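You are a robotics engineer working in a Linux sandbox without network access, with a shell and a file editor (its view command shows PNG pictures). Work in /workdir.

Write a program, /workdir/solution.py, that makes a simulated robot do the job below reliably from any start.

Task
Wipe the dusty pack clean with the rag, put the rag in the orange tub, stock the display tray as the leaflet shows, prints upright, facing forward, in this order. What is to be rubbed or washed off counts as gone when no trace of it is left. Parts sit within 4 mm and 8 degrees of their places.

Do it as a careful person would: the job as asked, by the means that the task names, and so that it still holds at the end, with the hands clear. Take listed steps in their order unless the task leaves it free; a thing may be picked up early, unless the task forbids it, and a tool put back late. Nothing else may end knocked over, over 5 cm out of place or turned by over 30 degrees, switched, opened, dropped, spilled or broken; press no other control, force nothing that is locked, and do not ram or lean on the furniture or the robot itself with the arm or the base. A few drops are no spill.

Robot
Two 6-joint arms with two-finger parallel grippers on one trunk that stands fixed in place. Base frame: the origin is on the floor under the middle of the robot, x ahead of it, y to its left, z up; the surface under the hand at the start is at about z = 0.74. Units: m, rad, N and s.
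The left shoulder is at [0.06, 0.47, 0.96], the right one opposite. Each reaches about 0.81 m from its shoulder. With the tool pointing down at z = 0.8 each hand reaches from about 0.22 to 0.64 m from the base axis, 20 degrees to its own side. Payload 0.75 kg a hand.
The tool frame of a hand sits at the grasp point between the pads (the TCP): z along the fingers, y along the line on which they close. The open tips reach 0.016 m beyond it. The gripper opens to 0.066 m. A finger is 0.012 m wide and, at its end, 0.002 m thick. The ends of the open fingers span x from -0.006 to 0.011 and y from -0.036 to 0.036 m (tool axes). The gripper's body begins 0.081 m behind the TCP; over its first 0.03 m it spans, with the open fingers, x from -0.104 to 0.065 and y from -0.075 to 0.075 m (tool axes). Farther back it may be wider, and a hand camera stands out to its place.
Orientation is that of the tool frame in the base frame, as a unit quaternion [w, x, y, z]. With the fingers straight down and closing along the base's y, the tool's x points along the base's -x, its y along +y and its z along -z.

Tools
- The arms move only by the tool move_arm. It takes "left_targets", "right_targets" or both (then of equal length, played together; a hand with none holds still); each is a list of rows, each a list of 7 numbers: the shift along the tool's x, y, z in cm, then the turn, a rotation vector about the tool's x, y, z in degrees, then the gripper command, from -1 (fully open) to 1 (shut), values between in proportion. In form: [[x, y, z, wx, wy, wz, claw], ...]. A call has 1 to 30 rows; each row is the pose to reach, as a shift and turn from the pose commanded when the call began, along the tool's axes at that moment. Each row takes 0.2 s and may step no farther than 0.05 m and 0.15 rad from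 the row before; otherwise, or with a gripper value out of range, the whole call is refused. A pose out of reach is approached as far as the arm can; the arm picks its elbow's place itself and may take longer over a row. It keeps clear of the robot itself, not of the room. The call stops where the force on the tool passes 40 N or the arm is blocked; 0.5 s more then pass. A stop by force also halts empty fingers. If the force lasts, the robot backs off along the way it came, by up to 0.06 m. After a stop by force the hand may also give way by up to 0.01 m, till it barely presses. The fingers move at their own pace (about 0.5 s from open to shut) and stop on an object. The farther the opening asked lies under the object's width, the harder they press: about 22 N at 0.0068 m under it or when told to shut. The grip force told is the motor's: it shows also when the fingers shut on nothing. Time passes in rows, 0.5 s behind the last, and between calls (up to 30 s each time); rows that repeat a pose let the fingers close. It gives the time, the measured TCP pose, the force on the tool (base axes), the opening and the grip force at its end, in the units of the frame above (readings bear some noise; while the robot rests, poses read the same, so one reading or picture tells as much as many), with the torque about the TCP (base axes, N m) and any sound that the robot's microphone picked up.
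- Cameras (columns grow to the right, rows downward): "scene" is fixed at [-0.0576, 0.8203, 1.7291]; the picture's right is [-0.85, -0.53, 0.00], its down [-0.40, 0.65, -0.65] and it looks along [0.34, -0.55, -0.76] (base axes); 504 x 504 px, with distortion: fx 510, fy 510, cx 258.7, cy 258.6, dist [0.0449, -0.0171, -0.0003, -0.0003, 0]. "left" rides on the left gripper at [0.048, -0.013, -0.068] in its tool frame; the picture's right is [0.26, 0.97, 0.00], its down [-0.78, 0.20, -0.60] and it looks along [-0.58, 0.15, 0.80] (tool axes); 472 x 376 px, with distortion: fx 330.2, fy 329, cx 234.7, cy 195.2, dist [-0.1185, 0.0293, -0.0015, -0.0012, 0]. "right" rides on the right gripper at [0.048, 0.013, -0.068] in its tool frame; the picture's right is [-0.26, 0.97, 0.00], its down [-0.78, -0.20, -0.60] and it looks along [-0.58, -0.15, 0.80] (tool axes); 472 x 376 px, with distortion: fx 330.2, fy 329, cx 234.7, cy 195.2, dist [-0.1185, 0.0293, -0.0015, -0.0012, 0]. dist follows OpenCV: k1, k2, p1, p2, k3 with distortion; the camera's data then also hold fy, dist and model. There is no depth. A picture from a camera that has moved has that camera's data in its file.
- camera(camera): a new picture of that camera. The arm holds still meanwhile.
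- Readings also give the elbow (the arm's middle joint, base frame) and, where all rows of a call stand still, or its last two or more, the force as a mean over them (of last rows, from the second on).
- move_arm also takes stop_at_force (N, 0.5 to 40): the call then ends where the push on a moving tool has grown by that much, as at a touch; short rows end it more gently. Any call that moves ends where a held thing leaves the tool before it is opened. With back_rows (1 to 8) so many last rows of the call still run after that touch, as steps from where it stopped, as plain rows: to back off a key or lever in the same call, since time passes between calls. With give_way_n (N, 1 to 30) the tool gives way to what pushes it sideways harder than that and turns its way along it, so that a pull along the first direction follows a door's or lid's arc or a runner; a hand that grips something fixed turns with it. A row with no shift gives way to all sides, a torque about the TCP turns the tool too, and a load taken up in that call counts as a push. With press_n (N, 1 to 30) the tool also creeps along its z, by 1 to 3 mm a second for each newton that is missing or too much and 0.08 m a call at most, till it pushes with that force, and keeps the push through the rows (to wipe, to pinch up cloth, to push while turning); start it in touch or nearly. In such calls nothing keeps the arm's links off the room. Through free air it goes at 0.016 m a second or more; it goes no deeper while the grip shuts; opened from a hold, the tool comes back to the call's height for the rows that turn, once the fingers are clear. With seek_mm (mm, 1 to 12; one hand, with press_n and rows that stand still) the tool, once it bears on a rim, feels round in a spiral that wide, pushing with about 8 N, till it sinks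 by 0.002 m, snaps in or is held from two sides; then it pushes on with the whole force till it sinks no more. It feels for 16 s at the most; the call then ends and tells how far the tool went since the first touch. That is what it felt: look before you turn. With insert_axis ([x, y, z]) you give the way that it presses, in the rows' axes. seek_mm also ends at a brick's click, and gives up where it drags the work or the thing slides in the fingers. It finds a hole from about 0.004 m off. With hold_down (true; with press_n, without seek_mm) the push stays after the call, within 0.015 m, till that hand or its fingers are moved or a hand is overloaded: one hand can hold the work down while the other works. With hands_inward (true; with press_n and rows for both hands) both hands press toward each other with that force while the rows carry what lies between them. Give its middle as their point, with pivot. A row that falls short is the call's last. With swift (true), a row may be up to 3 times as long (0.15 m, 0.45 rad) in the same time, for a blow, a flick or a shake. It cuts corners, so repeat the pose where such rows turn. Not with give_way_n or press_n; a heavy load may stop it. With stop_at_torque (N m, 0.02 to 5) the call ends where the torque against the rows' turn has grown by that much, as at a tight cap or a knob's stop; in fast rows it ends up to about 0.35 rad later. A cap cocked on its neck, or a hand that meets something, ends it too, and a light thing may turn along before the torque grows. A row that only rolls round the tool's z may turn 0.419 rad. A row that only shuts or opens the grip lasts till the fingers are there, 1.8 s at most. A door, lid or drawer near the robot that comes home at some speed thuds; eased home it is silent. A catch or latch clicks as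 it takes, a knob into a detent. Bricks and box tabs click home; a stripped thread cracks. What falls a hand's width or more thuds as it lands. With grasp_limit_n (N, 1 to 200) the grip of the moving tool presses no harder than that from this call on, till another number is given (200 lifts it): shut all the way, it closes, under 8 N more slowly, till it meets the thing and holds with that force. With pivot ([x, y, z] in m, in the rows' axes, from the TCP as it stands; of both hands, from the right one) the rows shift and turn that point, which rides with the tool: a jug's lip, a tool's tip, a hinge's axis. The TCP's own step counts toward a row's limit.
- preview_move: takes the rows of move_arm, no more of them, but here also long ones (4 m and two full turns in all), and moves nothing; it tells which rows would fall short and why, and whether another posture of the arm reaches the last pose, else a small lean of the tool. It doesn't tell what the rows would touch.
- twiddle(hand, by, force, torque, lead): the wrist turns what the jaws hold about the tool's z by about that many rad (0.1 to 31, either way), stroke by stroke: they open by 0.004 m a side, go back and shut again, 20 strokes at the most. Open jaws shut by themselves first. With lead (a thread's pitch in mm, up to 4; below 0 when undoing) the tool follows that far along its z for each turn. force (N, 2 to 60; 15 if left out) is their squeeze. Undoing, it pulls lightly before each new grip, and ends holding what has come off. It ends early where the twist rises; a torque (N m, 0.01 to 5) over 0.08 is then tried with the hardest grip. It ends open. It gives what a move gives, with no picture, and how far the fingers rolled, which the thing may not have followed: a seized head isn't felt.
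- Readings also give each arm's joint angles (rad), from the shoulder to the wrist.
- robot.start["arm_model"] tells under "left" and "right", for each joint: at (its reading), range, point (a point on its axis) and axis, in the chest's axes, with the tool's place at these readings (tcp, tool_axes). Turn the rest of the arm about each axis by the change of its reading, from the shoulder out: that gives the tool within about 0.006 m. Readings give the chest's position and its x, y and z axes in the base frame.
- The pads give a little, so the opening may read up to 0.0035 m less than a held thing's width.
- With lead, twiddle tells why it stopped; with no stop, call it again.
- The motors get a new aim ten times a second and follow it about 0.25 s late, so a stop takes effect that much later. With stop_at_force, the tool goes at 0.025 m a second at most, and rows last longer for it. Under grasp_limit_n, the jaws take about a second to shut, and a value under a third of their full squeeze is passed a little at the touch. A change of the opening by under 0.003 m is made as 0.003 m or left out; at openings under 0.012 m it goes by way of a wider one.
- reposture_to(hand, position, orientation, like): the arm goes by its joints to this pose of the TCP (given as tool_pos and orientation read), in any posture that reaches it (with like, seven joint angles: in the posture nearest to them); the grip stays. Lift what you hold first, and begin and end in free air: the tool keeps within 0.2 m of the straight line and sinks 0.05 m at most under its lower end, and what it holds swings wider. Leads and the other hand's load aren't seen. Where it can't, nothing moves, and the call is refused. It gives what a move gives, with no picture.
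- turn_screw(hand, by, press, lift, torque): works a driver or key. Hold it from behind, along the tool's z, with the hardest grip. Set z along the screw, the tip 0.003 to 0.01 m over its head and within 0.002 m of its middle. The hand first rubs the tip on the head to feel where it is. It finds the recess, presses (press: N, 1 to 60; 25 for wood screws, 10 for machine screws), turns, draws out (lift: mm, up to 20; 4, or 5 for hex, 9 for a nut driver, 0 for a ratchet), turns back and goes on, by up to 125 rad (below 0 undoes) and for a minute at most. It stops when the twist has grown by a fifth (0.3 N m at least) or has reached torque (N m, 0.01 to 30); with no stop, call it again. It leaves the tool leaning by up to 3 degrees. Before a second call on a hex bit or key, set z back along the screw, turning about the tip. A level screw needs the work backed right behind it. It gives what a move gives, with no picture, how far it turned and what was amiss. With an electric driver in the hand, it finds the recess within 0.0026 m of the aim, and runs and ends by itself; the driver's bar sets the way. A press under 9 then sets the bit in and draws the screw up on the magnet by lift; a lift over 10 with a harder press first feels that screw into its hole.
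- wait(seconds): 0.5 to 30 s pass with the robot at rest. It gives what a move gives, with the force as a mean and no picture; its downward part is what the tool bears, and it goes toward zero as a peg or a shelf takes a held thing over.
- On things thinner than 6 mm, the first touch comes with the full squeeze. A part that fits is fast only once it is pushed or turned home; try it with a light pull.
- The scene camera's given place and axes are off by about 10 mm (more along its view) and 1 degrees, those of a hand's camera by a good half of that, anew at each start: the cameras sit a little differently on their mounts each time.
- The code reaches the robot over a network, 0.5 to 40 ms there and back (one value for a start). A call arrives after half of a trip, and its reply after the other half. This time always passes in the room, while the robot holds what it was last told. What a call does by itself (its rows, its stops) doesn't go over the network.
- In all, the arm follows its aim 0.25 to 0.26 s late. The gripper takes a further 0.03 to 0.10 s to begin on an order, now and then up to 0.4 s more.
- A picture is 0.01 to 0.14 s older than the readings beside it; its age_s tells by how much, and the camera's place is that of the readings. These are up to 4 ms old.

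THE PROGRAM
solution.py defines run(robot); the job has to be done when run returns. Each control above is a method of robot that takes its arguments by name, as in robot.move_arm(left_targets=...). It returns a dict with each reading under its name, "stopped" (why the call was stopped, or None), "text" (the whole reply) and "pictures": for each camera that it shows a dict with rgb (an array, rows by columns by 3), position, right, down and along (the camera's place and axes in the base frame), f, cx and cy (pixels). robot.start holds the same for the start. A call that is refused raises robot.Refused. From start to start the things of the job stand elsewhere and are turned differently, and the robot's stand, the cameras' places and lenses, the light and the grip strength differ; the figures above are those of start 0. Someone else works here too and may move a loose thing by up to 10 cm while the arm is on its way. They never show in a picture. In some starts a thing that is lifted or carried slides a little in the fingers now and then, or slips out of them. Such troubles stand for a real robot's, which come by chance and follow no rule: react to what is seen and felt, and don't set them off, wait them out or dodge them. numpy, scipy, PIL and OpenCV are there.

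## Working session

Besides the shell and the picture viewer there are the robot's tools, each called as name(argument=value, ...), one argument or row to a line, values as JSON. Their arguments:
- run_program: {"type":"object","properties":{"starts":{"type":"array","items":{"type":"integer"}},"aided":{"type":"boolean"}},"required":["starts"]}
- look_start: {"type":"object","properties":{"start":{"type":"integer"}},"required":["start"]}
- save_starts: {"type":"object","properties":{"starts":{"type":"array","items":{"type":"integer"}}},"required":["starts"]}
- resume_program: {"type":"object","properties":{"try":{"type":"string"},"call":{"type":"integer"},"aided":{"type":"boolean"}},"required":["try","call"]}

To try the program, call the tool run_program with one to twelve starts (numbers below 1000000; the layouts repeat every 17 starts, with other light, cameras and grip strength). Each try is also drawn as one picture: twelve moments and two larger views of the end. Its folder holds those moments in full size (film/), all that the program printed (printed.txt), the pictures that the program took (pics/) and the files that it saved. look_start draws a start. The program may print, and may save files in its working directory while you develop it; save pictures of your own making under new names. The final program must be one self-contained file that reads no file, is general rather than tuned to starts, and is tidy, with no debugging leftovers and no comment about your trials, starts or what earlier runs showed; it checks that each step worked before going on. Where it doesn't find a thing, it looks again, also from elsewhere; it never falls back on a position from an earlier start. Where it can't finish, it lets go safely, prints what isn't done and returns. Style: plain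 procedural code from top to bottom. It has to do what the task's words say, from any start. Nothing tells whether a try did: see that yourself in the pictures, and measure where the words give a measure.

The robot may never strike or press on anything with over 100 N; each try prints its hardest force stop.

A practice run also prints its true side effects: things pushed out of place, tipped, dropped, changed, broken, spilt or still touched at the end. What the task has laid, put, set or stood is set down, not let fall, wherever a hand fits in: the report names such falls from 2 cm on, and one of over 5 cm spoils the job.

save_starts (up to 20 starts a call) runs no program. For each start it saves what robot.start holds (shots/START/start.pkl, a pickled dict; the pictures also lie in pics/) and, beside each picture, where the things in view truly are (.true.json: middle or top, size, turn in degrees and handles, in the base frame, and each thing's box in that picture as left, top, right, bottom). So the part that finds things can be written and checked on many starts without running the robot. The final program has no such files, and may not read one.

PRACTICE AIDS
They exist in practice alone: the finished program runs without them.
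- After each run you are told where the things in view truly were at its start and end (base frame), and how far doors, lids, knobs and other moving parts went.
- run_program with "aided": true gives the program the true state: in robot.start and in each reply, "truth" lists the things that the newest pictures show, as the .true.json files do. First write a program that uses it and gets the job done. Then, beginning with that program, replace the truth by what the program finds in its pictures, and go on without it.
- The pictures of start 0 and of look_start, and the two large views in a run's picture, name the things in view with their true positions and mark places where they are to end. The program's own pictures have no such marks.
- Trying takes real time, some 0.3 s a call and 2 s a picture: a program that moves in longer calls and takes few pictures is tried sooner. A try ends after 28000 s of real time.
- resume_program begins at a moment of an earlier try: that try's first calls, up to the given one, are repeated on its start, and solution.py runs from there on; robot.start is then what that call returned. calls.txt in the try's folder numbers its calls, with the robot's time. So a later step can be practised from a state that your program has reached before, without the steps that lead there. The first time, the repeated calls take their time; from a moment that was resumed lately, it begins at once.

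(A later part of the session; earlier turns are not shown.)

```bash
cd /workdir && cat src/s8_stock.py src/s9_run.py
```

```text
# ---------------------------------------------------------------- racks

def lane(colour):
    return where("tray") @ shift(LANES[colour], 0, TRAY_FLOOR)


def sits(name, seat, distance, degrees):
    d = nudge_of(inv(seat) @ where(name))
    return bool((abs(d) < spread_of(distance, degrees)).all())


def watch_tray(name):
    """Fit the thing in the right hand and the tray under it; gives whether the thing was seen."""
    unsettle(name, "right", 0.0004, 0.8)
    view = snap("left")
    confirm(view, "tray")
    return len(outline(view, name)[0]) >= 30 and refit(view, name, pinch_point(name, "right"))


def rests(name, parent, seat, spread, cameras):
    """Whether the pictures bear out that a thing just let go rests in its seat."""
    enter(name, parent, inv(where(parent)) @ seat, spread)
    fits = []
    for camera in cameras:
        view = snap(camera)
        confirm(view, "tray")
        fits.append(agreement(view, [name]))
    note("rests", name, str(fits), show(inv(seat) @ where(name)))
    return sum(count * (share - 0.5) for count, share in fits) > 0


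def rack_way(M):
    return [M, shift(z=0.075) @ M]


def pick_rack(name, onward):
    G = choose("right", name, rack_grasps(), rack_way(where(name)) + rack_way(onward), 0.064)
    travel("right", rack_way(where(name))[1] @ G, 0.064)
    confirm(snap("right"), name)
    if not 0.044 < close_on("right", name, G, 20, shift(z=0.022) @ G, "right") < 0.057:
        raise Trouble(f"the {name} is not in the fingers")
    seize(name, "right", G, 2.5)
    glide("right", rack_way(where("right"))[1:])
    refit(snap("right"), name, pinch_point(name, "right"))


def serves(name, *places):
    """Whether one grasp on a rack serves at all these places."""
    return any(True for _ in ranked("right", rack_grasps(), sum(map(rack_way, places), []), 0.064, [name]))


def turn_rack(name, goal):
    """Set a rack down on a free spot nearby, turned so that it can be carried to the goal from there."""
    here, around = where(name), obstacles("right", [name], False)[0]
    spots = [(abs(turned) / 900 + np.hypot(x - here[0, 3], y - here[1, 3]), on_table(x, y, yaw_of(here) + turned * DEG))
             for x, y, turned in np.mgrid[0.36:0.6:0.04, -0.64:-0.2:0.04, -150:181:30].reshape(3, -1).T]
    for _, M in sorted(spots, key=lambda spot: spot[0]):
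        if gap_round(name, M, around) > 0.02 and serves(name, M, goal) and serves(name, here, M):
            pick_rack(name, M)
            travel("right", tool_for(name, "right", rack_way(M)[1]))
            glide("right", [tool_for(name, "right", M @ shift(z=-0.002))], 0.03)
            let_go(name, "right", None, 0.064, 0.08)
            put(name, *M[:2, 3], yaw_of(M), flat(0.004, 3))
            note("rack turned", show(inv(here) @ M))
            return check(name)
    raise Trouble(f"there is no spot to turn the {name}")


def set_rack(colour):
    name = colour + " rack"
    if S.things[name].parent != "right":
        check(name)
        if sits(name, lane(colour), 0.003, 3):
            return hand_to(name, "tray", np.zeros(6))
        if not serves(name, where(name), lane(colour)):
            turn_rack(name, lane(colour))
        pick_rack(name, lane(colour))
    travel("right", tool_for(name, "right", rack_way(lane(colour))[1]))
    unsettle(name, "right", 0.001, 2)
    confirm(inspect(name, "right", face("left", lane(colour), (0, 0, 0.07))), "tray")
    for height in (0.06, 0.022, 0.004):
        watch_tray(name)
        bring(name, "right", lane(colour) @ shift(z=height), (0, 0, 0))
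    glide("right", [tool_for(name, "right", lane(colour) @ shift(z=-0.003))], 0.03)
    watch_tray(name)
    note("rack down", show(inv(lane(colour)) @ where(name)))
    if not sits(name, lane(colour), 0.004, 4):
        glide("right", rack_way(where("right"))[1:])
        raise Trouble(f"the {name} does not go down")
    let_go(name, "right", "tray", 0.064, 0.08)
    if not (rests(name, "tray", lane(colour), flat(0.0012, 0.7), SIDE) and sits(name, lane(colour), 0.003, 3)):
        raise Lost(name)
    park("left")


# ---------------------------------------------------------------- packs

def sort_packs():
    """The packs for each rack, by the colour of the stripes on their seals.

    They are taken front first, but the one nearest to the left hand stays to the last."""
    purple = dict.fromkeys(PACKS, 0.0)
    for turned in (0, 25):
        view = look("left", "carton", turned)
        confirm(view, "carton")
        for name in PACKS:
            stripes = np.array([part.mean(0) for part in S.things[name].form.sought])
            uv = pixels(view, apply(where(name, view.camera), stripes))[None]
            purple[name] += (2 * sample(view.colours["purple"], uv) - sample(view.colours["print"], uv)).mean()
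    note("purple", str({k[-1]: round(float(v), 2) for k, v in purple.items()}))
    by_colour = sorted(PACKS, key=purple.get)
    S.packs = {}
    for colour, names in (("purple", by_colour[4:]), ("blue", by_colour[:4])):
        S.packs[colour] = sorted(names, key=lambda name: (name == PACKS[0], PACKS.index(name) % 4))
        S.paint.update(dict.fromkeys(names, pack_paint(INK[colour])))


def draw_carton_near(name):
    """Bring the packs within the left hand's reach, once it needs to be and the fins to pull by are free."""
    tools = {other: inv(where("carton")) @ upright(other) @ CLEAR_OF_FINS @ grasp((-0.016, 0, 0.032), -55, 12)
             for other in members("carton")}
    if len(tools) > 1 and PACKS[1] not in tools and stretch("left", where("carton"), [tools[name]]) > REACH:
        bring_within_reach("carton", list(tools.values()))


def pick_pack(name):
    """Draw a pack out of its slot in the carton with the left hand."""
    way, around = pack_way(where(name)), obstacles("left", [name], False)
    grasps = [(cost, G) for cost, G in pack_grasps("left") if burden("left", [way[0] @ G]) < np.inf]
    grasps = [(cost + 400 * max(0.006 - room("left", [way[0] @ G], PACK_GAP, around), 0), G) for cost, G in grasps]
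    G = choose("left", name, grasps, way + [MEETING], PACK_GAP, PACKS)
    travel("left", where(name) @ shift(z=0.05) @ G, PACK_GAP)
    if not any(confirm(view, "carton") for _, view in zip(range(3), face("right", where(name), (0, 0, 0.07)))):
        raise Moved("carton")
    close_on("left", name, G, PACK_FORCE, shift(z=0.036) @ G, "right")
    note("pack gripped", name, show(G))
    if not holds_well(name, "left", G):
        raise Lost(name)
    way = pack_way(where(name))
    seize(name, "left", G, (3, 2, 3))
    glide("left", [tool_for(name, "left", M) for M in way[1:]], 0.05)


def insert_pack(name, rack, k):
    def seat(M=np.eye(4)):
        """The slot, drawn half way toward the middle of the tray's lane."""
        return where(rack) @ slot(k, (LANES[rack.split()[0]] - where(rack, "tray")[0, 3]) / 2) @ M

    foot = (0, 0, -0.06)
    travel("right", tool_for(name, "right", seat(CLEAR_OF_PACKS)))
    unsettle(name, "right", 0.001, 3)
    confirm(inspect(name, "right", face("left", where(name), foot)), "tray")
    confirm(snap("right"), "tray")
    glide("right", [tool_for(name, "right", seat(CLEAR_OF_FINS))])
    for _ in range(3):
        bring(name, "right", seat(shift(z=0.04)), foot)
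        watch_tray(name)
        if abs(apply(inv(seat()) @ where(name), foot)[0]) < 0.0013 and sits(name, seat(shift(z=0.04)), 0.005, (5, 2.5, 5)):
            break
    glide("right", [tool_for(name, "right", seat())], 0.03)
    watch_tray(name)
    note("pack down", show(inv(seat()) @ where(name)))
    if not sits(name, seat(), (0.004, 0.007, 0.006), (10, 5, 8)):
        glide("right", [seat(CLEAR_OF_FINS) @ inv(seat()) @ where("right")])
        raise Trouble(f"{name} does not go down")
    let_go(name, "right", rack, PACK_GAP, 0.06)
    if not rests(name, rack, seat(rx(-1.5 * DEG)), spread_of((0.0015, 0.0007, 0.0007), (1, 0.5, 0.7)), ["left"]):
        raise Lost(name)
    park("left")


def stock_pack(colour, turn_no):
    """Stock a rack with its next pack, from the rear slot to the front one."""
    name, rack, k = S.packs[colour][turn_no], colour + " rack", 3 - turn_no
    if S.things[name].parent is None and sits(name, where(rack) @ slot(k), (0.0035, 0.005, 0.0035), 6):
        return hand_to(name, rack, np.zeros(6))
    if S.things[name].parent is None and (abs(where(name, "carton")[:2, 3]) < (0.1, 0.085)).all():
        hand_to(name, "carton", np.zeros(6))
    if S.things[name].parent == "carton":
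        park("right")
        draw_carton_near(name)
        if name not in S.tumbled and any(sits(name, seat, 0.007, 9) for seat in seats_for(name)[:8]):
            pick_pack(name)
    fetch(name, pack_grasps("right"), pack_way(where(rack) @ slot(k)))
    insert_pack(name, rack, k)


# ---------------------------------------------------------------- sign and tickets

def socket(name):
    return where("tray") @ shift(*np.array(SOCKETS[name]) / 1000, 0.0345)


def card_way(M):
    return [M, M @ shift(z=0.04)]


def pick_card(name):
    check("block")
    G = choose("right", name, card_grasps(name), card_way(where(name)) + card_way(socket(name)), 0.025)
    travel("right", card_way(where(name))[1] @ G, 0.025)
    close_on("right", name, G, 200, shift(z=0.022) @ G, None if name == "sign" else "right")
    if not holds_well(name, "right", G):
        raise Lost(name)
    seize(name, "right", G, (1, 1.5, 1))
    glide("right", [tool_for(name, "right", card_way(where(name))[1])], 0.04)


def plug_card(name):
    """Hold a card's stem just over its socket and try it gently, allowing for each miss, until it goes in."""
    if S.things[name].parent is None and sits(name, socket(name), 0.003, 6):
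        return hand_to(name, "tray", np.zeros(6))
    if S.things[name].parent is None and sits(name, where("block") @ holder(name), 0.003, 6):
        enter_in_block(name)
    if S.things[name].parent == "block":
        pick_card(name)
    fetch(name, card_grasps(name), card_way(socket(name)))
    if name != "sign":
        S.things[name].form = label_shape()
    travel("right", tool_for(name, "right", card_way(socket(name))[1]))
    views = face("left", socket(name), (0, 0, 0.06 if name == "sign" else 0.03))
    confirm(inspect(name, "right", views), "tray")
    confirm(snap("right"), "tray")
    bring(name, "right", socket(name) @ shift(z=0.027), (0, 0, 0), 0.03)
    confirm(inspect(name, "right", views), "tray")
    lead = np.zeros(2)
    for misses in range(5):
        bring(name, "right", socket(name) @ shift(z=0.0225), (0, 0, 0), 0.03, 0.0006, 5)
        note("at mouth", show(inv(socket(name)) @ where(name)))
        glide("right", [tool_for(name, "right", socket(name) @ shift(*lead, 0.013))], 0.02)
        miss = (inv(socket(name)) @ where(name))[:3, 3]
        note("tried", show(inv(socket(name)) @ where(name)))
        if miss[2] < 0.0172:
            glide("right", [tool_for(name, "right", socket(name) @ shift(z=-0.003))], 0.02)
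            break
        lead = np.clip(lead - 0.6 * miss[:2], -0.003, 0.003)
        glide("right", [tool_for(name, "right", socket(name) @ shift(z=0.026))], 0.03)
        if not watch_tray(name) or misses:
            confirm(inspect(name, "right", views), "tray")
    watch_tray(name)
    note("card down", show(inv(socket(name)) @ where(name)), str(S.reply["right_force"]))
    if not sits(name, socket(name), (0.004, 0.004, 0.004), 6):
        glide("right", [tool_for(name, "right", card_way(socket(name))[1])], 0.04)
        unsettle(name, "right", 0.001, 2)
        raise Trouble(f"the {name} does not go in")
    let_go(name, "right", "tray", 0.025, 0.04)
    if not rests(name, "tray", socket(name), spread_of(0.0007, (2.5, 1.5, 2)), ["left"]):
        raise Lost(name)
    park("left")


def draw_tray_near():
    """Bring the far end of the tray within the right hand's reach."""
    for hand in SIDE:
        park(hand)
    bring_within_reach("tray", [
        shift(LANES["purple"]) @ slot(3) @ CLEAR_OF_FINS @ grasp((0.016, 0, 0.032), 45, 8),
        shift(0, 0.1123, 0.075) @ grasp((0.03, 0, 0.132), 60)])


# ---------------------------------------------------------------- the job

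def take_note_of(trouble):
    """Forget the place of whatever the trouble has shown to be elsewhere."""
    names = held(trouble.args[0]) if isinstance(trouble, Dropped) else trouble.args * isinstance(trouble, (Moved, Lost))
    for name in names:
        if name == "rag":
            S.rag_held = False
            continue
        note("forget", name, show(where(name)))
        hand_to(name, None, np.zeros(6))
        mark(name, False)
        if name in STANDING:
            S.things[name].pose = on_table(*where(name)[:2, 3], yaw_of(where(name)))
        elif name in CARDS:
            S.things[name].form = card_shape(INK[name.split()[0]], *CARDS[name][1:])


def recover():
    """Take the empty hands out of the way, and find again all that has been seen before and is missing."""
    for hand in SIDE:
        if not held(hand):
            withdraw(hand)
    for name in S.home:
        if not S.things[name].known:
            find(name)
    for name in PACKS + list(CARDS):
        if S.things[name].parent is None and not S.things[name].known:
            locate(name)


def attempt(step, *arguments):
    """Do a step; after trouble, sort things out and go on from where they are. Gives whether it got done."""
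    for tries in range(6):
        try:
            if tries:
                recover()
            step(*arguments)
            return True
        except (Trouble, S.robot.Refused, np.linalg.LinAlgError) as trouble:
            print(f"{step.__name__}: {type(trouble).__name__}: {trouble}")
            take_note_of(trouble)
    return False


def set_down(hand):
    """Lower what a hand holds to a free spot of the table, as flat as the hand allows, and let go."""
    name, options = held(hand)[0], []
    G, middle = (DOWN, (0, 0, 0)) if name == "rag" else (where(hand, name), S.things[name].form.middle)
    points, around = hand_points(hand, S.opening[hand]), obstacles(hand)
    tilts = (0, -50, 50, -90, 90) if name in S.paint else (0,)
    for x, y, yaw, tilt in grid(np.arange(0.28, 0.6, 0.04), steps_to(0.24, 0.06), np.arange(0, 360, 45), tilts):
        M = on_table(x, y + 0.35 * SIDE[hand], yaw * DEG) @ rx(tilt * DEG)
        M = shift(z=TABLE + 0.002 - apply(M @ G, points)[:, 2].min()) @ M
        options.append((apply(M, middle)[2] + norm((M - where(hand))[:2, 3]) / 20, M @ G))
    for _, tool in sorted(options, key=lambda option: option[0]):
        above = shift(z=0.12) @ tool
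        if burden(hand, [tool, above]) < 1 and clearance(hand, angles_for(hand, tool), points, around) > 0.0015:
            travel(hand, above)
            glide(hand, [shift(z=-0.003) @ tool], 0.04)
            set_grip(hand, S.wide[hand])
            take_note_of(Dropped(hand))
            return
    raise Trouble(f"there is no free spot for the {name}")


def clear_hands():
    for hand in sorted(SIDE, key=lambda hand: bool(held(hand))):
        try:
            if held(hand):
                set_down(hand)
            withdraw(hand)
        except (Trouble, S.robot.Refused) as trouble:
            print(f"The {hand} hand is not clear: {trouble}")


def run(robot):
    begin(robot)
    list_things()
    job = [("look round", calibrate), ("find the things", survey), ("tell the packs apart", sort_packs),
           ("wipe the dusty pack", wipe), ("put the rag in the tub", put_rag_away), ("draw the tray near", draw_tray_near)]
    job += [(f"set the {colour} rack", set_rack, colour) for colour in LANES]
    job += [(f"stock {colour} pack {k + 1}", stock_pack, colour, k) for colour in LANES for k in range(4)]
    job.insert(-1, ("put the carton back", put_back, "carton"))
    job += [("plug in the sign", plug_card, "sign"), ("put the tray back", put_back, "tray")]
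    job += [(f"plug in the {colour} ticket", plug_card, colour + " ticket") for colour in LANES]
    undone = []
    while job:
        words, step, *arguments = job.pop(0)
        if not attempt(step, *arguments):
            undone.append(words)
            if step is not put_back:
                break
    clear_hands()
    undone += [words for words, *_ in job]
    print("Not done: " + ", ".join(undone) if undone else "The job is done.")
```

```bash
cd /workdir && cat src/s7z_loose.py
```

```text
# ---------------------------------------------------------------- finding what has fallen

CELL = 0.004
CONVINCING = 5


def witness(view, name):
    """A view's camera, how far off the known things are in it, and how much each pixel speaks for the thing's colours.

    Colours that a known thing accounts for say little."""
    C, p = where(view.camera), view.picture
    uv = grid(np.arange(0, view.size[0], 3.0), np.arange(0, view.size[1], 3.0))
    lens = np.array([[p["f"], 0, p["cx"]], [0, p.get("fy", p["f"]), p["cy"]], [0, 0, 1]])
    rays = np.c_[cv2.undistortPoints(uv[:, None], lens, np.array(p.get("dist", np.zeros(5))))[:, 0], np.ones(len(uv))]
    depth, known = np.full(len(uv), 9.0), {colour: np.zeros(len(uv), np.float32) for colour, *_ in S.paint[name]}
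    for other in family_of_all():
        into = inv(where(other)) @ C
        eye, local = into[:3, 3], rays @ into[:3, :3].T
        reach = first_hits(S.things[other].form.hiding, eye, local)
        front = reach < depth
        depth[front] = reach[front]
        for colour, explained in known.items():
            alike = [points for its, side, points, _ in S.paint.get(other, ()) if its == colour and side * eye[1] > 0]
            explained[front] = (cdist(eye + reach[front, None] * local[front], np.vstack(alike)).min(1) < 0.013 if alike else
                                other == "leaflet" or (other, colour) == ("tray", "paper")
                                or ("rack" in other and colour != "pale"))

    def full(image):
        return cv2.resize(image.reshape(-(-view.size[1] // 3), -1), tuple(view.size), interpolation=cv2.INTER_NEAREST)

    evidence = {}
    for colour, explained in known.items():
        has = filled_in(view.colours[colour])
        evidence[colour] = has * (1 - 0.9 * cv2.dilate(full(explained), np.ones((9, 9)))) - 0.5 * (1 - has) * (1 - view.covered)
    return view, inv(C), full(depth), evidence


def rate(paint, R, t, witnesses, blur):
    """How well the views bear out the paint at each of these turns and places."""
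    score = np.zeros(len(t))
    for view, into, depth, evidence in witnesses:
        turned, moved = into[:3, :3] @ R, apply(into, t)
        facing = -(turned[:, :, 1] * unit(moved)).sum(1)
        for colour, side, points, weight in paint:
            shown = side * facing > 0
            X = np.float32(points @ turned[shown].transpose(0, 2, 1) + moved[shown, None])
            uv = pixels(view, X)
            u, v = np.clip(uv + 0.5, 0, view.size - 1).astype(int).transpose(2, 0, 1)
            seen = in_picture(view, uv) & (X[..., 2] < depth[v, u] + 0.008)
            tally = (cv2.GaussianBlur(evidence[colour], (0, 0), blur)[v, u] * seen).sum(1)
            score[shown] += weight * np.minimum(2 * abs(facing[shown]), (1 + abs(facing[shown])) / 2) * tally
    return score / len(witnesses)


def solid_cells(spot):
    """The first of the cells round a spot, and how deep each lies in the table or in a known thing."""
    steps = steps_to(0.24, CELL), steps_to(0.24, CELL), np.arange(-0.02, 0.16, CELL)
    X = np.stack(np.meshgrid(*steps, indexing="ij"), -1) + (*spot[:2], TABLE)
    deep = np.maximum(TABLE - X[..., 2], 0)
    for other in family_of_all():
        form, local = S.things[other].form, apply(inv(where(other)), X)
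        near = ((local > form.skin.min(0)) & (local < form.skin.max(0))).all(-1)
        for planes in form.solid:
            deep[near] = np.maximum(deep[near], -(local[near] @ planes[:, :3].T + planes[:, 3]).max(1))
    return X[0, 0, 0], deep


def seats_for(name):
    if name in CARDS:
        return [where("block") @ holder(name), socket(name)]
    lanes = (("carton", -0.05), ("carton", 0.05), ("purple rack", 0), ("blue rack", 0))
    return [where(rack) @ slot(k, x) for rack, x in lanes for k in range(4)]


def likeliest(name, witnesses, last, count=20000):
    """The score and the pose that fit the views best: many guesses, each bettered by ever smaller random steps.

    The guesses lie on the table, lean anyhow, stand as the thing last did, or sit askew in a slot."""
    form = S.things[name].form
    paint = [(colour, side, points - form.middle, weight) for colour, side, points, weight in S.paint[name]]
    body = np.vstack([points for _, side, points, _ in paint if side > 0])
    corner, deep = solid_cells(last[:3, 3])

    def turns(number, degrees):
        return Rotation.from_rotvec(RANDOM.normal(size=(number, 3)) * degrees * DEG).as_matrix()

    def value(R, t, size):
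        cells = np.clip((body @ R.transpose(0, 2, 1) + t[:, None] - corner) / CELL + 0.5, 0, np.array(deep.shape) - 1)
        sunk = deep[tuple(cells.astype(int).T)].sum(0)
        return rate(paint, R, t, witnesses, 1 + 60 * form.radius * size) - 60 * (1.2 - size) * sunk

    seats = RANDOM.choice([seat for seat in seats_for(name) if norm((seat - last)[:2, 3]) < 0.15] + [last], count)
    sides = RANDOM.choice([rx(side * np.pi / 2)[:3, :3] for side in (-1, 1)], count)
    R = np.vstack([turns(count, (0, 0, 360)) @ turns(count, 8) @ sides, turns(count, 360),
                   last[:3, :3] @ turns(count, (15, 25, 15)),
                   seats[:, :3, :3] @ turns(count, (6, 0, 4)) @ turns(count, RANDOM.random((count, 1)) ** 2 * (0, 150, 0))])
    t = apply(last, form.middle) + RANDOM.normal(size=(4 * count, 3)) * np.repeat([0.08, 0.05, 0.02, 0], count)[:, None]
    t[:, 2] = TABLE + RANDOM.random(4 * count) * np.repeat([0.025, 0.13, 0.13, 0], count)
    inside = form.middle + RANDOM.normal(size=(count, 3)) * (0.02, 0.003, 0.015) * RANDOM.random((count, 1))
    t[-count:] = seats[:, :3, 3] + (seats[:, :3, :3] @ inside[..., None])[..., 0]
    best = np.argsort(-value(R, t, 1).reshape(4, -1))[:, :300] + np.arange(4)[:, None] * count
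    for size in np.geomspace(1, 0.05, 28):
        tries = 9000 // best.size
        R, t = (np.repeat(guesses[best.ravel()], tries, 0) for guesses in (R, t))
        step = size * RANDOM.random((len(t), 1)) * (np.arange(len(t)) % tries > 0)[:, None]
        R, t = R @ turns(len(t), 22 * step), t + RANDOM.normal(size=t.shape) * 0.018 * step
        score = value(R, t, size).reshape(-1, tries)
        best = (np.arange(len(score)) * tries + score.argmax(1))[np.argsort(-score.max(1))[:int(0.85 * len(score)) + 1]]
    return score.max(), pose(t[best[0]], R[best[0]]) @ pose(-form.middle)


def views_round(spot, normal, distance, used):
    """Pictures of a spot by the empty hands: square on to that normal, but each from a new direction."""
    options = [(hand, slant(np.arctan2(*(spot - SHOULDER[hand])[1::-1]) + turned * DEG, dip))
               for hand in SIDE if not held(hand) for turned in (0, -35, 35) for dip in (32, 50, 72)]

    def merit(option):
        hand, direction = option
        again = sum(ramp(direction @ earlier, 0.8, 1) for earlier in used)
        return abs(direction @ normal) - again - norm(spot - SHOULDER[hand])

    while options:
        options.sort(key=merit)
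        hand, direction = options.pop()
        if not held(OTHER[hand]):
            park(OTHER[hand])
        if aim_camera(hand, spot, distance, direction):
            used.append(direction)
            view = snap(hand)
            study(view)
            yield view


def locate(name):
    """Find a pack or a card that has fallen, and measure how it lies from two sides."""
    last, middle, witnesses, used = where(name), S.things[name].form.middle, [], []
    spot = np.r_[apply(last, middle)[:2], TABLE + 0.06 * (name in PACKS)]
    for light in ("carton", "tray", "block"):
        loosen(light, flat(0.002, 1))
    for aside in ((0, 0), (0, 0), (-0.08, 0.12), (-0.08, -0.12), (0.1, 0)):
        S.floor = TABLE + 0.15
        try:
            views = views_round(spot + (*aside, 0), last[:3, 1] / 3, 0.3, used)
            witnesses += [witness(view, name) for _, view in zip(range(3), views)]
        finally:
            S.floor = TABLE
        score, M = likeliest(name, witnesses, shift(*aside) @ last) if witnesses else (0, last)
        note("likeliest", name, f"{score:.1f}", show(M))
        if score > CONVINCING:
            if name in PACKS and np.trace(inv(last) @ M @ ry(np.pi)) > np.trace(inv(last) @ M):
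                M = M @ UPSIDE_DOWN
            enter(name, None, M, np.zeros(6))
            for seat in seats_for(name):
                if name in CARDS and sits(name, seat, 0.005, 10):
                    return enter(name, None, seat, spread_of(0.001, 2))
            loosen_about(name, middle, 0.004, 4)
            fits = 0
            for _, view in zip(range(4), views_round(apply(M, middle), M[:3, 1], 0.24, [])):
                fits += refit(view, name, middle, 20)
                mark(name, False)
                witnesses.append(witness(view, name))
                mark(name, True)
                if fits == 2:
                    note("located", name, show(where(name)))
                    if name in PACKS and norm(turn_of(inv(last) @ where(name))) > 60 * DEG:
                        S.tumbled.add(name)
                    return
            mark(name, False)
    enter(name, None, last, np.zeros(6))
    mark(name, False)
    raise Trouble(f"the {name} is nowhere to be seen")


# ---------------------------------------------------------------- picking it up, and passing things between the hands

UPSIDE_DOWN = shift(0.0051) @ ry(np.pi)
CLEAR_OF_FINS = shift(z=0.06)
CLEAR_OF_PACKS = shift(z=0.068) @ rx(20 * DEG) @ shift(z=0.062)
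MEETING = shift(0.36, 0, 0.975) @ rz(-np.pi / 2)
PACK_FORCE, PACK_GAP = 7, 0.026


def pack_way(M):
    return [M, M @ CLEAR_OF_FINS, M @ CLEAR_OF_PACKS]


def upright(name):
    """The pose that a standing pack or card would have in the same plane, with its top up and its front to the robot."""
    M = where(name)
    normal = M[:3, 1] * np.sign(M[0, 1])
    up = unit((0, 0, 1) - normal * normal[2])
    return pose(apply(M, S.things[name].form.middle), np.c_[np.cross(normal, up), normal, up])


def way_out(name):
    """A fallen thing that stands goes up in its own plane; one that lies goes up and toward the table's middle."""
    M = where(name)
    if abs(M[2, 1]) > 0.7:
        inward = np.clip(0.36 - apply(M, S.things[name].form.middle)[0], -0.03, 0.05)
        return [M, shift(z=0.03) @ M, shift(inward, 0, 0.07) @ M, shift(inward, 0, 0.12) @ M]
    return [step @ inv(upright(name)) @ M for step in pack_way(upright(name))]


def holds_well(name, hand, G):
    width = thickness(name, G)
    return max(0.6 * width - 0.001, width - 0.007) < S.opening[hand] < min(1.25 * width + 0.001, width + 0.005)


def force_for(name, G):
    return PACK_FORCE if name in PACKS else 200 if thickness(name, G) < 0.006 else 16


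def pick_up(name):
    """Take a fallen pack or card by whichever hand and grasp has room."""
    way, back, options = way_out(name), shift(z=-0.05), []
    for hand in SIDE:
        park(hand)
        if name in PACKS:
            grasps = [(cost - 1.5, G) for cost, G in pack_grasps(hand)] + any_pinches(name)
        else:
            grasps = [(cost - 3, G) for cost, G in card_grasps(name) if hand == "right"] + any_pinches(name) + edge_grasps(name)
        options += [(cost + burden(hand, [way[0] @ G @ back] + [M @ G for M in way]), hand, G) for cost, G in grasps]
    around = {hand: obstacles(hand, [name]) for hand in SIDE}
    options = sorted((option for option in options if option[0] < np.inf), key=lambda option: option[0])
    for least in (0.008, 0.004):
        for _, hand, G in options:
            opening = PACK_GAP if name in PACKS else min(thickness(name, G) + 0.022, 0.066)
            if room(hand, [way[0] @ G, way[0] @ G @ back], opening, around[hand]) > least:
                return take(name, hand, G, opening)
    raise Trouble(f"no hand has room to take the {name}")


def take(name, hand, G, opening):
    """Grip a fallen thing and lift it; round a lying card the fingertips go down till they touch."""
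    travel(hand, where(name) @ G @ shift(z=-0.05), opening)
    confirm(snap(hand), name)
    by_edges = abs(G[1, 1]) < 0.5
    entry = G @ shift(z=-0.014 if by_edges else -0.034)
    close_on(hand, name, G @ shift(z=0.0045 * by_edges), force_for(name, G), entry, hand)
    note("picked up", name, hand, show(G), thickness(name, G))
    if not holds_well(name, hand, G):
        raise Lost(name)
    way = way_out(name)
    seize(name, hand, G, 3)
    glide(hand, [tool_for(name, hand, M) for M in way[1:]], 0.05)


def meetings(name, giver):
    """Stages between the hands with the thing's poses on them, the easiest first; a pack shows its front."""
    options, middle = [], S.things[name].form.middle
    for turned, tilted, rolled, flipped in grid((0, -30, 30, 55), (0, 30, 60), np.arange(-150, 181, 30), (0, 180)):
        stage = MEETING @ rz(SIDE[giver] * turned * DEG) @ rx(-tilted * DEG)
        M = stage @ ry(rolled * DEG) @ rz(flipped * DEG) @ pose(-middle)
        if not (flipped and name in PACKS):
            unusual = 3 * bool(turned or tilted or rolled) * (name in PACKS)
            options.append((unusual + (abs(turned) + tilted) / 90 + burden(giver, [tool_for(name, giver, M)]), stage, tilted, M))
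    return [option[1:] for option in sorted(options, key=lambda option: option[0]) if option[0] < np.inf]


def taking_grasp(name, giver, M, grasps, opening):
    """The other hand's best grasp on the thing at M, with its cost; None if there is none."""
    taker, back = OTHER[giver], shift(z=-0.05)
    q = angles_for(giver, tool_for(name, giver, M), S.goal[giver])
    if q is None:
        return None
    around = obstacles(taker, [name], False)[0], arm_points(giver, q, S.opening[giver])
    options = [(cost + burden(taker, [M @ G, M @ G @ back]), G) for cost, G in grasps]
    for cost, G in sorted(options, key=lambda option: option[0])[:30]:
        if cost < np.inf and room(taker, [M @ G, M @ G @ back], opening, around) > 0.01:
            return cost, G
    return None


def right_way_up(view, name):
    """A pack looks nearly the same upside down; keep the way up that fits its band."""
    memory, fits, hand = remember(), [], S.things[name].parent
    for D in (np.eye(4), UPSIDE_DOWN):
        enter(name, hand, where(name, hand) @ D, spread_of(0.002, 2))
        fits.append((lock_on(view, name, [name], 30) and agreement(view, [name])[1], remember()))
        restore(memory)
    note("way up", str([round(float(fit[0]), 2) for fit in fits]))
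    if abs(fits[0][0] - fits[1][0]) > 0.06:
        restore(max(fits, key=lambda fit: fit[0])[1])
        S.tumbled.discard(name)


def hand_over(name, wanted):
    """Pass a thing to the other hand: the right one takes it by a wanted grasp, the left one leaves room for that."""
    giver, opening = S.things[name].parent, 0.04 if name in PACKS else 0.028
    taker = OTHER[giver]
    park(taker)
    if taker == "right":
        grasps = wanted + [(cost + 8, G) for cost, G in any_pinches(name)]
    else:
        goal = apply(min(wanted, key=lambda option: option[0])[1], (0, 0, -0.01))
        grasps = [(cost + 150 * max(0.06 - norm(apply(G, (0, 0, -0.01)) - goal), 0), G) for cost, G in any_pinches(name)]

    def clear_of_giver():
        mine = apply(where(giver, name), hand_points(giver, S.opening[giver], False))
        return [(cost, G) for cost, G in grasps if cdist(apply(G, hand_points(taker, opening, False)), mine).min() > 0.007]

    free, plans = clear_of_giver(), []
    for k, (stage, tilted, M) in enumerate(meetings(name, giver)[:40]):
        found = taking_grasp(name, giver, M, free, opening)
        if found and room(giver, [tool_for(name, giver, M)], S.opening[giver], obstacles(giver)) > 0.02:
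            plans.append((found[0] + k / 20, stage, tilted, M))
            if found[0] < min(cost for cost, _ in free) + 1.5:
                break
    if not plans:
        raise Trouble("the hands have no way to meet")
    _, stage, tilted, M = min(plans, key=lambda plan: plan[0])
    travel(giver, tool_for(name, giver, M))
    unsettle(name, giver, 0.001, (5, 2, 3))
    view = inspect(name, giver, face(taker, stage, (0, 0, 0), 12 - 0.7 * tilted))
    if name in S.tumbled:
        right_way_up(view, name)
    note("shown", name, show(inv(MEETING) @ where(name)))
    found = taking_grasp(name, giver, where(name), clear_of_giver(), opening)
    if not found:
        raise Trouble("the hands have no way to meet")
    G = found[1]
    travel(taker, where(name) @ G @ shift(z=-0.05), opening)
    glide(taker, [where(name) @ G], 0.04)
    settle(taker, where(name) @ G, TIP, 0.001, 3)
    pinch(taker, force_for(name, G))
    note("taken over", show(G))
    if not holds_well(name, taker, G):
        raise Trouble(f"the {name} is not in the {taker} hand's fingers")
    seize(name, taker, G, 3)
    set_grip(giver, max(S.wide[giver], opening))
    glide(giver, [where(giver) @ shift(z=-0.06)])
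    park(giver)


def fetch(name, grasps, way):
    """Get a pack or a card into the right hand, held about as by one of these grasps, so that it can go that way."""
    if S.things[name].parent not in SIDE:
        pick_up(name)
    around = obstacles("right", PACKS if name in PACKS else [name], False)
    wanted = [(cost + burden("right", [M @ G for M in way]), G) for cost, G in grasps]
    wanted = [(cost, G) for cost, G in wanted if cost < np.inf and room("right", [M @ G for M in way], 0.026, around) > 0.008]
    if not wanted:
        raise Trouble(f"the place for the {name} is out of reach")
    for _ in range(5):
        if S.things[name].parent == "right" and name not in S.tumbled:
            G = where("right", name)
            if burden("right", [M @ G for M in way]) < np.inf and any(
                    norm(apply(G, TIP) - apply(H, TIP)) < 0.022 and norm(turn_of(inv(G) @ H)) < 0.5 for _, H in grasps):
                return
        hand_over(name, wanted)
    raise Trouble(f"the {name} does not come to lie right in the hand")
```

```bash
cd /workdir && cat src/s5_find.py
```

```text
# ---------------------------------------------------------------- finding the things

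ANY_YAW, FACING = np.arange(0, 360, 7.5), np.arange(-135, -44, 3)
STANDING = {  # the hand that looks, from how far, yaws to try, turns that look alike, outline samples needed
    "tray": ("right", 0.33, ANY_YAW, (0, 90, 180, 270), 100),
    "blue rack": ("right", 0.28, ANY_YAW, (0, 180), 70),
    "purple rack": ("right", 0.28, ANY_YAW, (0, 180), 70),
    "block": ("right", 0.3, FACING, (0,), 25),
    "tub": ("left", 0.28, ANY_YAW[:12], (0,), 60),
    "carton": ("left", 0.33, np.arange(-130, -25, 1.5), (0,), 60),
}
PACKS = [f"pack {k}" for k in range(8)]
CARDS = {"sign": (90, 65, 100, 150), "purple ticket": (-100, 28, 25, 60),  # holder's x, half width, plate's bottom, top
         "blue ticket": (-20, 28, 25, 60)}
INK = {"purple": "purple", "blue": "teal", "sign": "sign"}
TABLE_MIDDLE, TABLE_HALF = (0.52, -0.11), (0.32, 0.6)
SWEEP = {"left": [(0.54, 0.2), (0.35, 0.3), (0.6, 0.42), (0.5, 0.0)],
         "right": [(0.32, -0.42), (0.45, -0.4), (0.48, -0.12), (0.58, -0.4), (0.45, -0.62), (0.33, -0.2)]}
LIKELY = 0.03
TRAY_FLOOR = 0.003
REVERSED = shift(y=0.0082) @ rz(np.pi)


def slot(k, x=0.0):
    """How a pack rests in the k-th slot from the front of a rack, or of the carton's lane at x."""
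    return shift(x, 0.036 * k - 0.0444, 0.0622) @ rx(-15.5 * DEG)


def holder(name):
    return shift(CARDS[name][0] / 1000, 0, 0.015)


def enter_in_block(name):
    enter(name, "block", holder(name), spread_of(0.0006, (2, 1, 1.5)))
    S.things[name].form = card_shape("sign" if name == "sign" else "cool", *CARDS[name][1:])


def list_things():
    """Enter every thing of the job with its shape, none of them found yet."""
    holders = [box(x - 12, x + 12, -4, 4, 12, 33) for x, *_ in CARDS.values()]
    forms = {"tray": tray_shape(), "tub": tub_shape(), "leaflet": leaflet_shape(),
             "blue rack": shape("blue", rack_parts()), "purple rack": shape("purple", rack_parts()),
             "block": shape(None, [], [box(-120, 120, -30, 30, 0, 12)] + holders),
             "carton": shape(None, [], rack_parts(-50) + rack_parts(50))}
    for name, form in forms.items():
        enter(name, None, on_table(*TABLE_MIDDLE, 0), np.zeros(6), form)
    for k, name in enumerate(PACKS):
        enter(name, "carton", slot(k % 4, 0.05 if k > 3 else -0.05),
              spread_of((0.001, 0.0007, 0.0003), (1, 0.3, 0.5)), pack_shape())
    for name, (_, *size) in CARDS.items():
        S.paint[name] = card_paint(*(("red", "yellow") if name == "sign" else (INK[name.split()[0]], "paper")), *size)
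        enter_in_block(name)
    for name in forms:
        mark(name, False)


def mark(root, known):
    for name, thing in S.things.items():
        if rides_with(name, root):
            thing.known = known


def members(root):
    """The parts of a thing, itself among them, whose outlines can be fitted."""
    return [name for name, thing in S.things.items() if rides_with(name, root) and thing.form and thing.form.outlined]


def held(hand):
    return [name for name in family(hand) if name not in fingers(hand)] + ["rag"] * (hand == "left" and S.rag_held)


def free_hand(hand):
    return OTHER[hand] if held(hand) else hand


def put(name, x, y, yaw, spread):
    """Stand a thing on the table, or a rack on the tray's floor."""
    M = on_table(x, y, yaw)
    in_tray = "rack" in name and (abs((inv(where("tray")) @ M)[:2, 3]) < 0.1).all()
    enter(name, None, M @ shift(z=TRAY_FLOOR * in_tray), spread)
    mark(name, True)


def middle_of(name):
    return np.mean([apply(where(member), S.things[member].form.middle) for member in members(name)], 0)


def seek(view, name, reach, yaws, cell):
    """The score, place and yaw of a standing thing's best match in a view."""
    if name == "carton":
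        return search(view, name, members(name), reach, yaws * DEG, 0.002)[0]
    return search(view, name, members(name)[:1], reach, yaws * DEG, cell)[0]


def guess(view, name, reach, yaws):
    """Move a lost thing to its likeliest place in this view; gives how likely that is."""
    score, x, y, yaw = seek(view, name, reach, yaws, 0.006)
    if score > LIKELY:
        put(name, x, y, yaw, flat(0.03, 10))
        mark(name, False)
    return score


def relock(view, name, reach, degrees):
    """Fit a standing thing that may have shifted and turned by so much."""
    memory, offsets = remember(), steps_to(reach, 0.002 if reach < 0.03 else 0.004)
    turns = [rz(angle) for angle in steps_to(degrees, 1.5 if reach < 0.03 else 3) * DEG]
    for D in best_matches(view, name, members(name), turns, grid(offsets, offsets, [0]), 0.002)[:2]:
        M = where(name) @ D
        put(name, *M[:2, 3], yaw_of(M), flat(0.004, 2))
        loosen(S.things[view.camera].parent or view.camera, spread_of(0.001, 0.2))
        for pack in set(members(name)) & set(PACKS):
            loosen(pack, spread_of((0.001, 0.0004, 0.0004), (0.6, 0.3, 0.4)))
        score = lock_on(view, name, members(name), STANDING[name][4] / 2, [7, 7, 5, 5, 3, 3, 3])
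        if score:
            return score
        restore(memory)
    return 0


def acquire(view, name, reach=0.15):
    """Seek a thing round its supposed place, and fit each of the poses that look alike."""
    _, _, yaws, alike, least = STANDING[name]
    if name == "tray" and len(members(name)) > 1:
        return relock(view, name, 0.12, 24)
    _, x, y, yaw = seek(view, name, reach, yaws, 0.003)
    memory, fits = remember(), []
    for turned in alike:
        put(name, x, y, yaw + turned * DEG, flat(0.04, 20))
        spans = [5, 5, 4, 4, 3, 3, 3] if name == "carton" else [14, 14, 10, 10, 7, 7, 5, 5, 3, 3, 3]
        fits.append((lock_on(view, name, members(name), least, spans) * agreement(view, members(name))[1] ** 2, remember()))
        restore(memory)
    score, fitted = max(fits, key=lambda fit: fit[0])
    if score:
        restore(fitted)
    return score


def look(hand, name, turned=0, dip=62, farther=1.0, target=None):
    """Aim a hand's camera at a thing, about along its bearing from the shoulder, and take a picture."""
    target = middle_of(name) if target is None else target
    bearing = np.arctan2(*(target - SHOULDER[hand])[1::-1])
    if name == "carton":
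        bearing, dip = 0.7 * wrap(yaw_of(where(name)) + np.pi / 2) - 0.2, dip - 12
    distance = STANDING[name][1] * farther if name in STANDING else 0.28 * farther
    for more, steeper, scale in ((0, 0, 1), (0, -14, 1.1), (0, 15, 1), (25, -5, 1.1), (-25, -5, 1.1), (0, 27, 1.2), (0, -22, 1.4)):
        if aim_camera(hand, target, distance * scale, slant(bearing + (turned + more) * DEG, dip + steeper)):
            break
    return snap(hand)


def tell_front(hand, name):
    """A rack looks much the same from behind: look at it from the side until the lean of its fins is plain."""
    off = np.arctan2(*(middle_of(name) - SHOULDER[hand])[1::-1]) - yaw_of(where(name))
    lead = 0
    for turned in sorted((0, 25, -25, 50, -50), key=lambda turned: abs(turned) / 90 - min(abs(np.cos(off + turned * DEG)), 0.8)):
        view = look(hand, name, turned, 55)
        memory, here, fits = remember(), where(name), []
        for M in (here, here @ REVERSED):
            put(name, *M[:2, 3], yaw_of(M), flat(0.004, 2))
            loosen(hand, spread_of(0.001, 0.2))
            adjust(view, [name], [10, 7, 7, 5, 5, 3, 3, 3])
            count, share = agreement(view, [name])
            fits.append((share * min(count / 100, 1), share, remember()))
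            restore(memory)
        lead += (fits[0][1] - fits[1][1]) * min(fits[0][0], fits[1][0])
        _, share, fitted = fits[int(lead < 0)]
        if share > 0.8:
            restore(fitted)
            lead = abs(lead)
        note("front", name, turned, f"{fits[0][1]:.2f} {fits[1][1]:.2f} {lead:.2f}")
        if lead > 0.12:
            return


def find(name):
    """Find a standing thing afresh: where it was last seen, by the scene camera, or by sweeping the table."""
    hand, yaws, before = free_hand(STANDING[name][0]), STANDING[name][2], where(name)
    hints = ["last seen"] * (name in S.home) + ["scene"] * (name not in ("block", "carton")) + SWEEP[hand]
    if where(hand)[2, 3] < TABLE + 0.2:
        park(hand)
    S.floor = TABLE + 0.15
    try:
        for hint in hints:
            mark(name, False)
            if hint != "last seen":
                put(name, *(TABLE_MIDDLE if hint == "scene" else hint), -np.pi / 2, flat(0.1, 30))
                mark(name, False)
                view = snap("scene") if hint == "scene" else look(hand, name, 0, 66, 1.3, np.array([*hint, 0.8]))
                if guess(view, name, TABLE_HALF if hint == "scene" else 0.3, yaws) < LIKELY:
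                    continue
            for turned in (0, -30, 30):
                view = look(hand, name, turned)
                if acquire(view, name):
                    study(view, [name])
                    if "rack" in name:
                        tell_front(hand, name)
                    S.home[name] = where(name) @ inv(before) @ S.home.get(name, before)
                    return
                if guess(view, name, 0.2, yaws) < LIKELY:
                    break
    finally:
        S.floor = TABLE + 0.15 * (not all(S.things[other].known for other in STANDING))
    put(name, *before[:2, 3], yaw_of(before), flat(0.03, 10))
    mark(name, False)
    raise Trouble(f"the {name} is nowhere to be seen")


def study(view, skip=()):
    """Fit all standing things that show; gives the names of those that fit."""
    return [name for name in STANDING if name in skip or (S.things[name].known and S.things[name].parent is None
            and lock_on(view, name, members(name), STANDING[name][4] / 2))]


def check(name, hand=None, turned=0, dip=62):
    """Look at a standing thing, and find it again if it is no longer where it was."""
    if not members(name):
        return
    view = look(hand or free_hand(STANDING[name][0]), name, turned, dip)
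    if lock_on(view, name, members(name), STANDING[name][4] / 2) or relock(view, name, 0.016, 7):
        study(view, [name])
    else:
        find(name)


def find_leaflet(view):
    mark("leaflet", guess(view, "leaflet", TABLE_HALF, FACING) > 0.4)


def mount_camera(hand, pictures):
    """Find from the fingers how a hand's camera sits; they alone are dark in all its pictures."""
    view = view_of(hand, {**pictures[-1], "rgb": np.max([picture["rgb"] for picture in pictures], 0)})
    enter(view.camera, hand, S.mount[hand], np.zeros(6))
    shifts = grid(steps_to(0.027, 0.0015), steps_to(0.018, 0.0015), steps_to(0.027, 0.003))
    D = best_matches(view, hand, fingers(hand), [np.eye(4)], shifts, 0.001)[0]
    enter(view.camera, hand, inv(D) @ S.mount[hand], spread_of((0.004, 0.004, 0.008), 0.4))
    adjust(view, fingers(hand), [14, 14, 10, 7, 5, 4, 3, 3])
    return agreement(view, fingers(hand))[1] > 0.9


def calibrate():
    """Learn how the hands' cameras sit."""
    start = S.robot.start
    S.floor = TABLE + 0.15
    find_leaflet(view_of("scene", start["pictures"]["scene"]))
    for hand in SIDE:
        take_control(hand)
    for hand in SIDE:
        pictures = [start["pictures"][hand]]
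        for turned in (25, -25, 50):
            travel(hand, resting(hand) @ rz(turned * DEG))
            pictures.append(snap(hand).picture)
            if mount_camera(hand, pictures):
                break


def survey():
    """Learn where everything stands, and by that how the joints are off."""
    for name in [name for name in STANDING if not S.things[name].known]:
        if name == "carton":
            park("right")
            for turned, dip in ((0, 55), (-35, 48), (30, 48)):
                check("tray", "left", turned, dip)
        find(name)
        check(name, turned=30, dip=52)
    park("left")
    view = snap("scene")
    if study(view):
        find_leaflet(view)
    S.home = {name: where(name) for name in STANDING}
```

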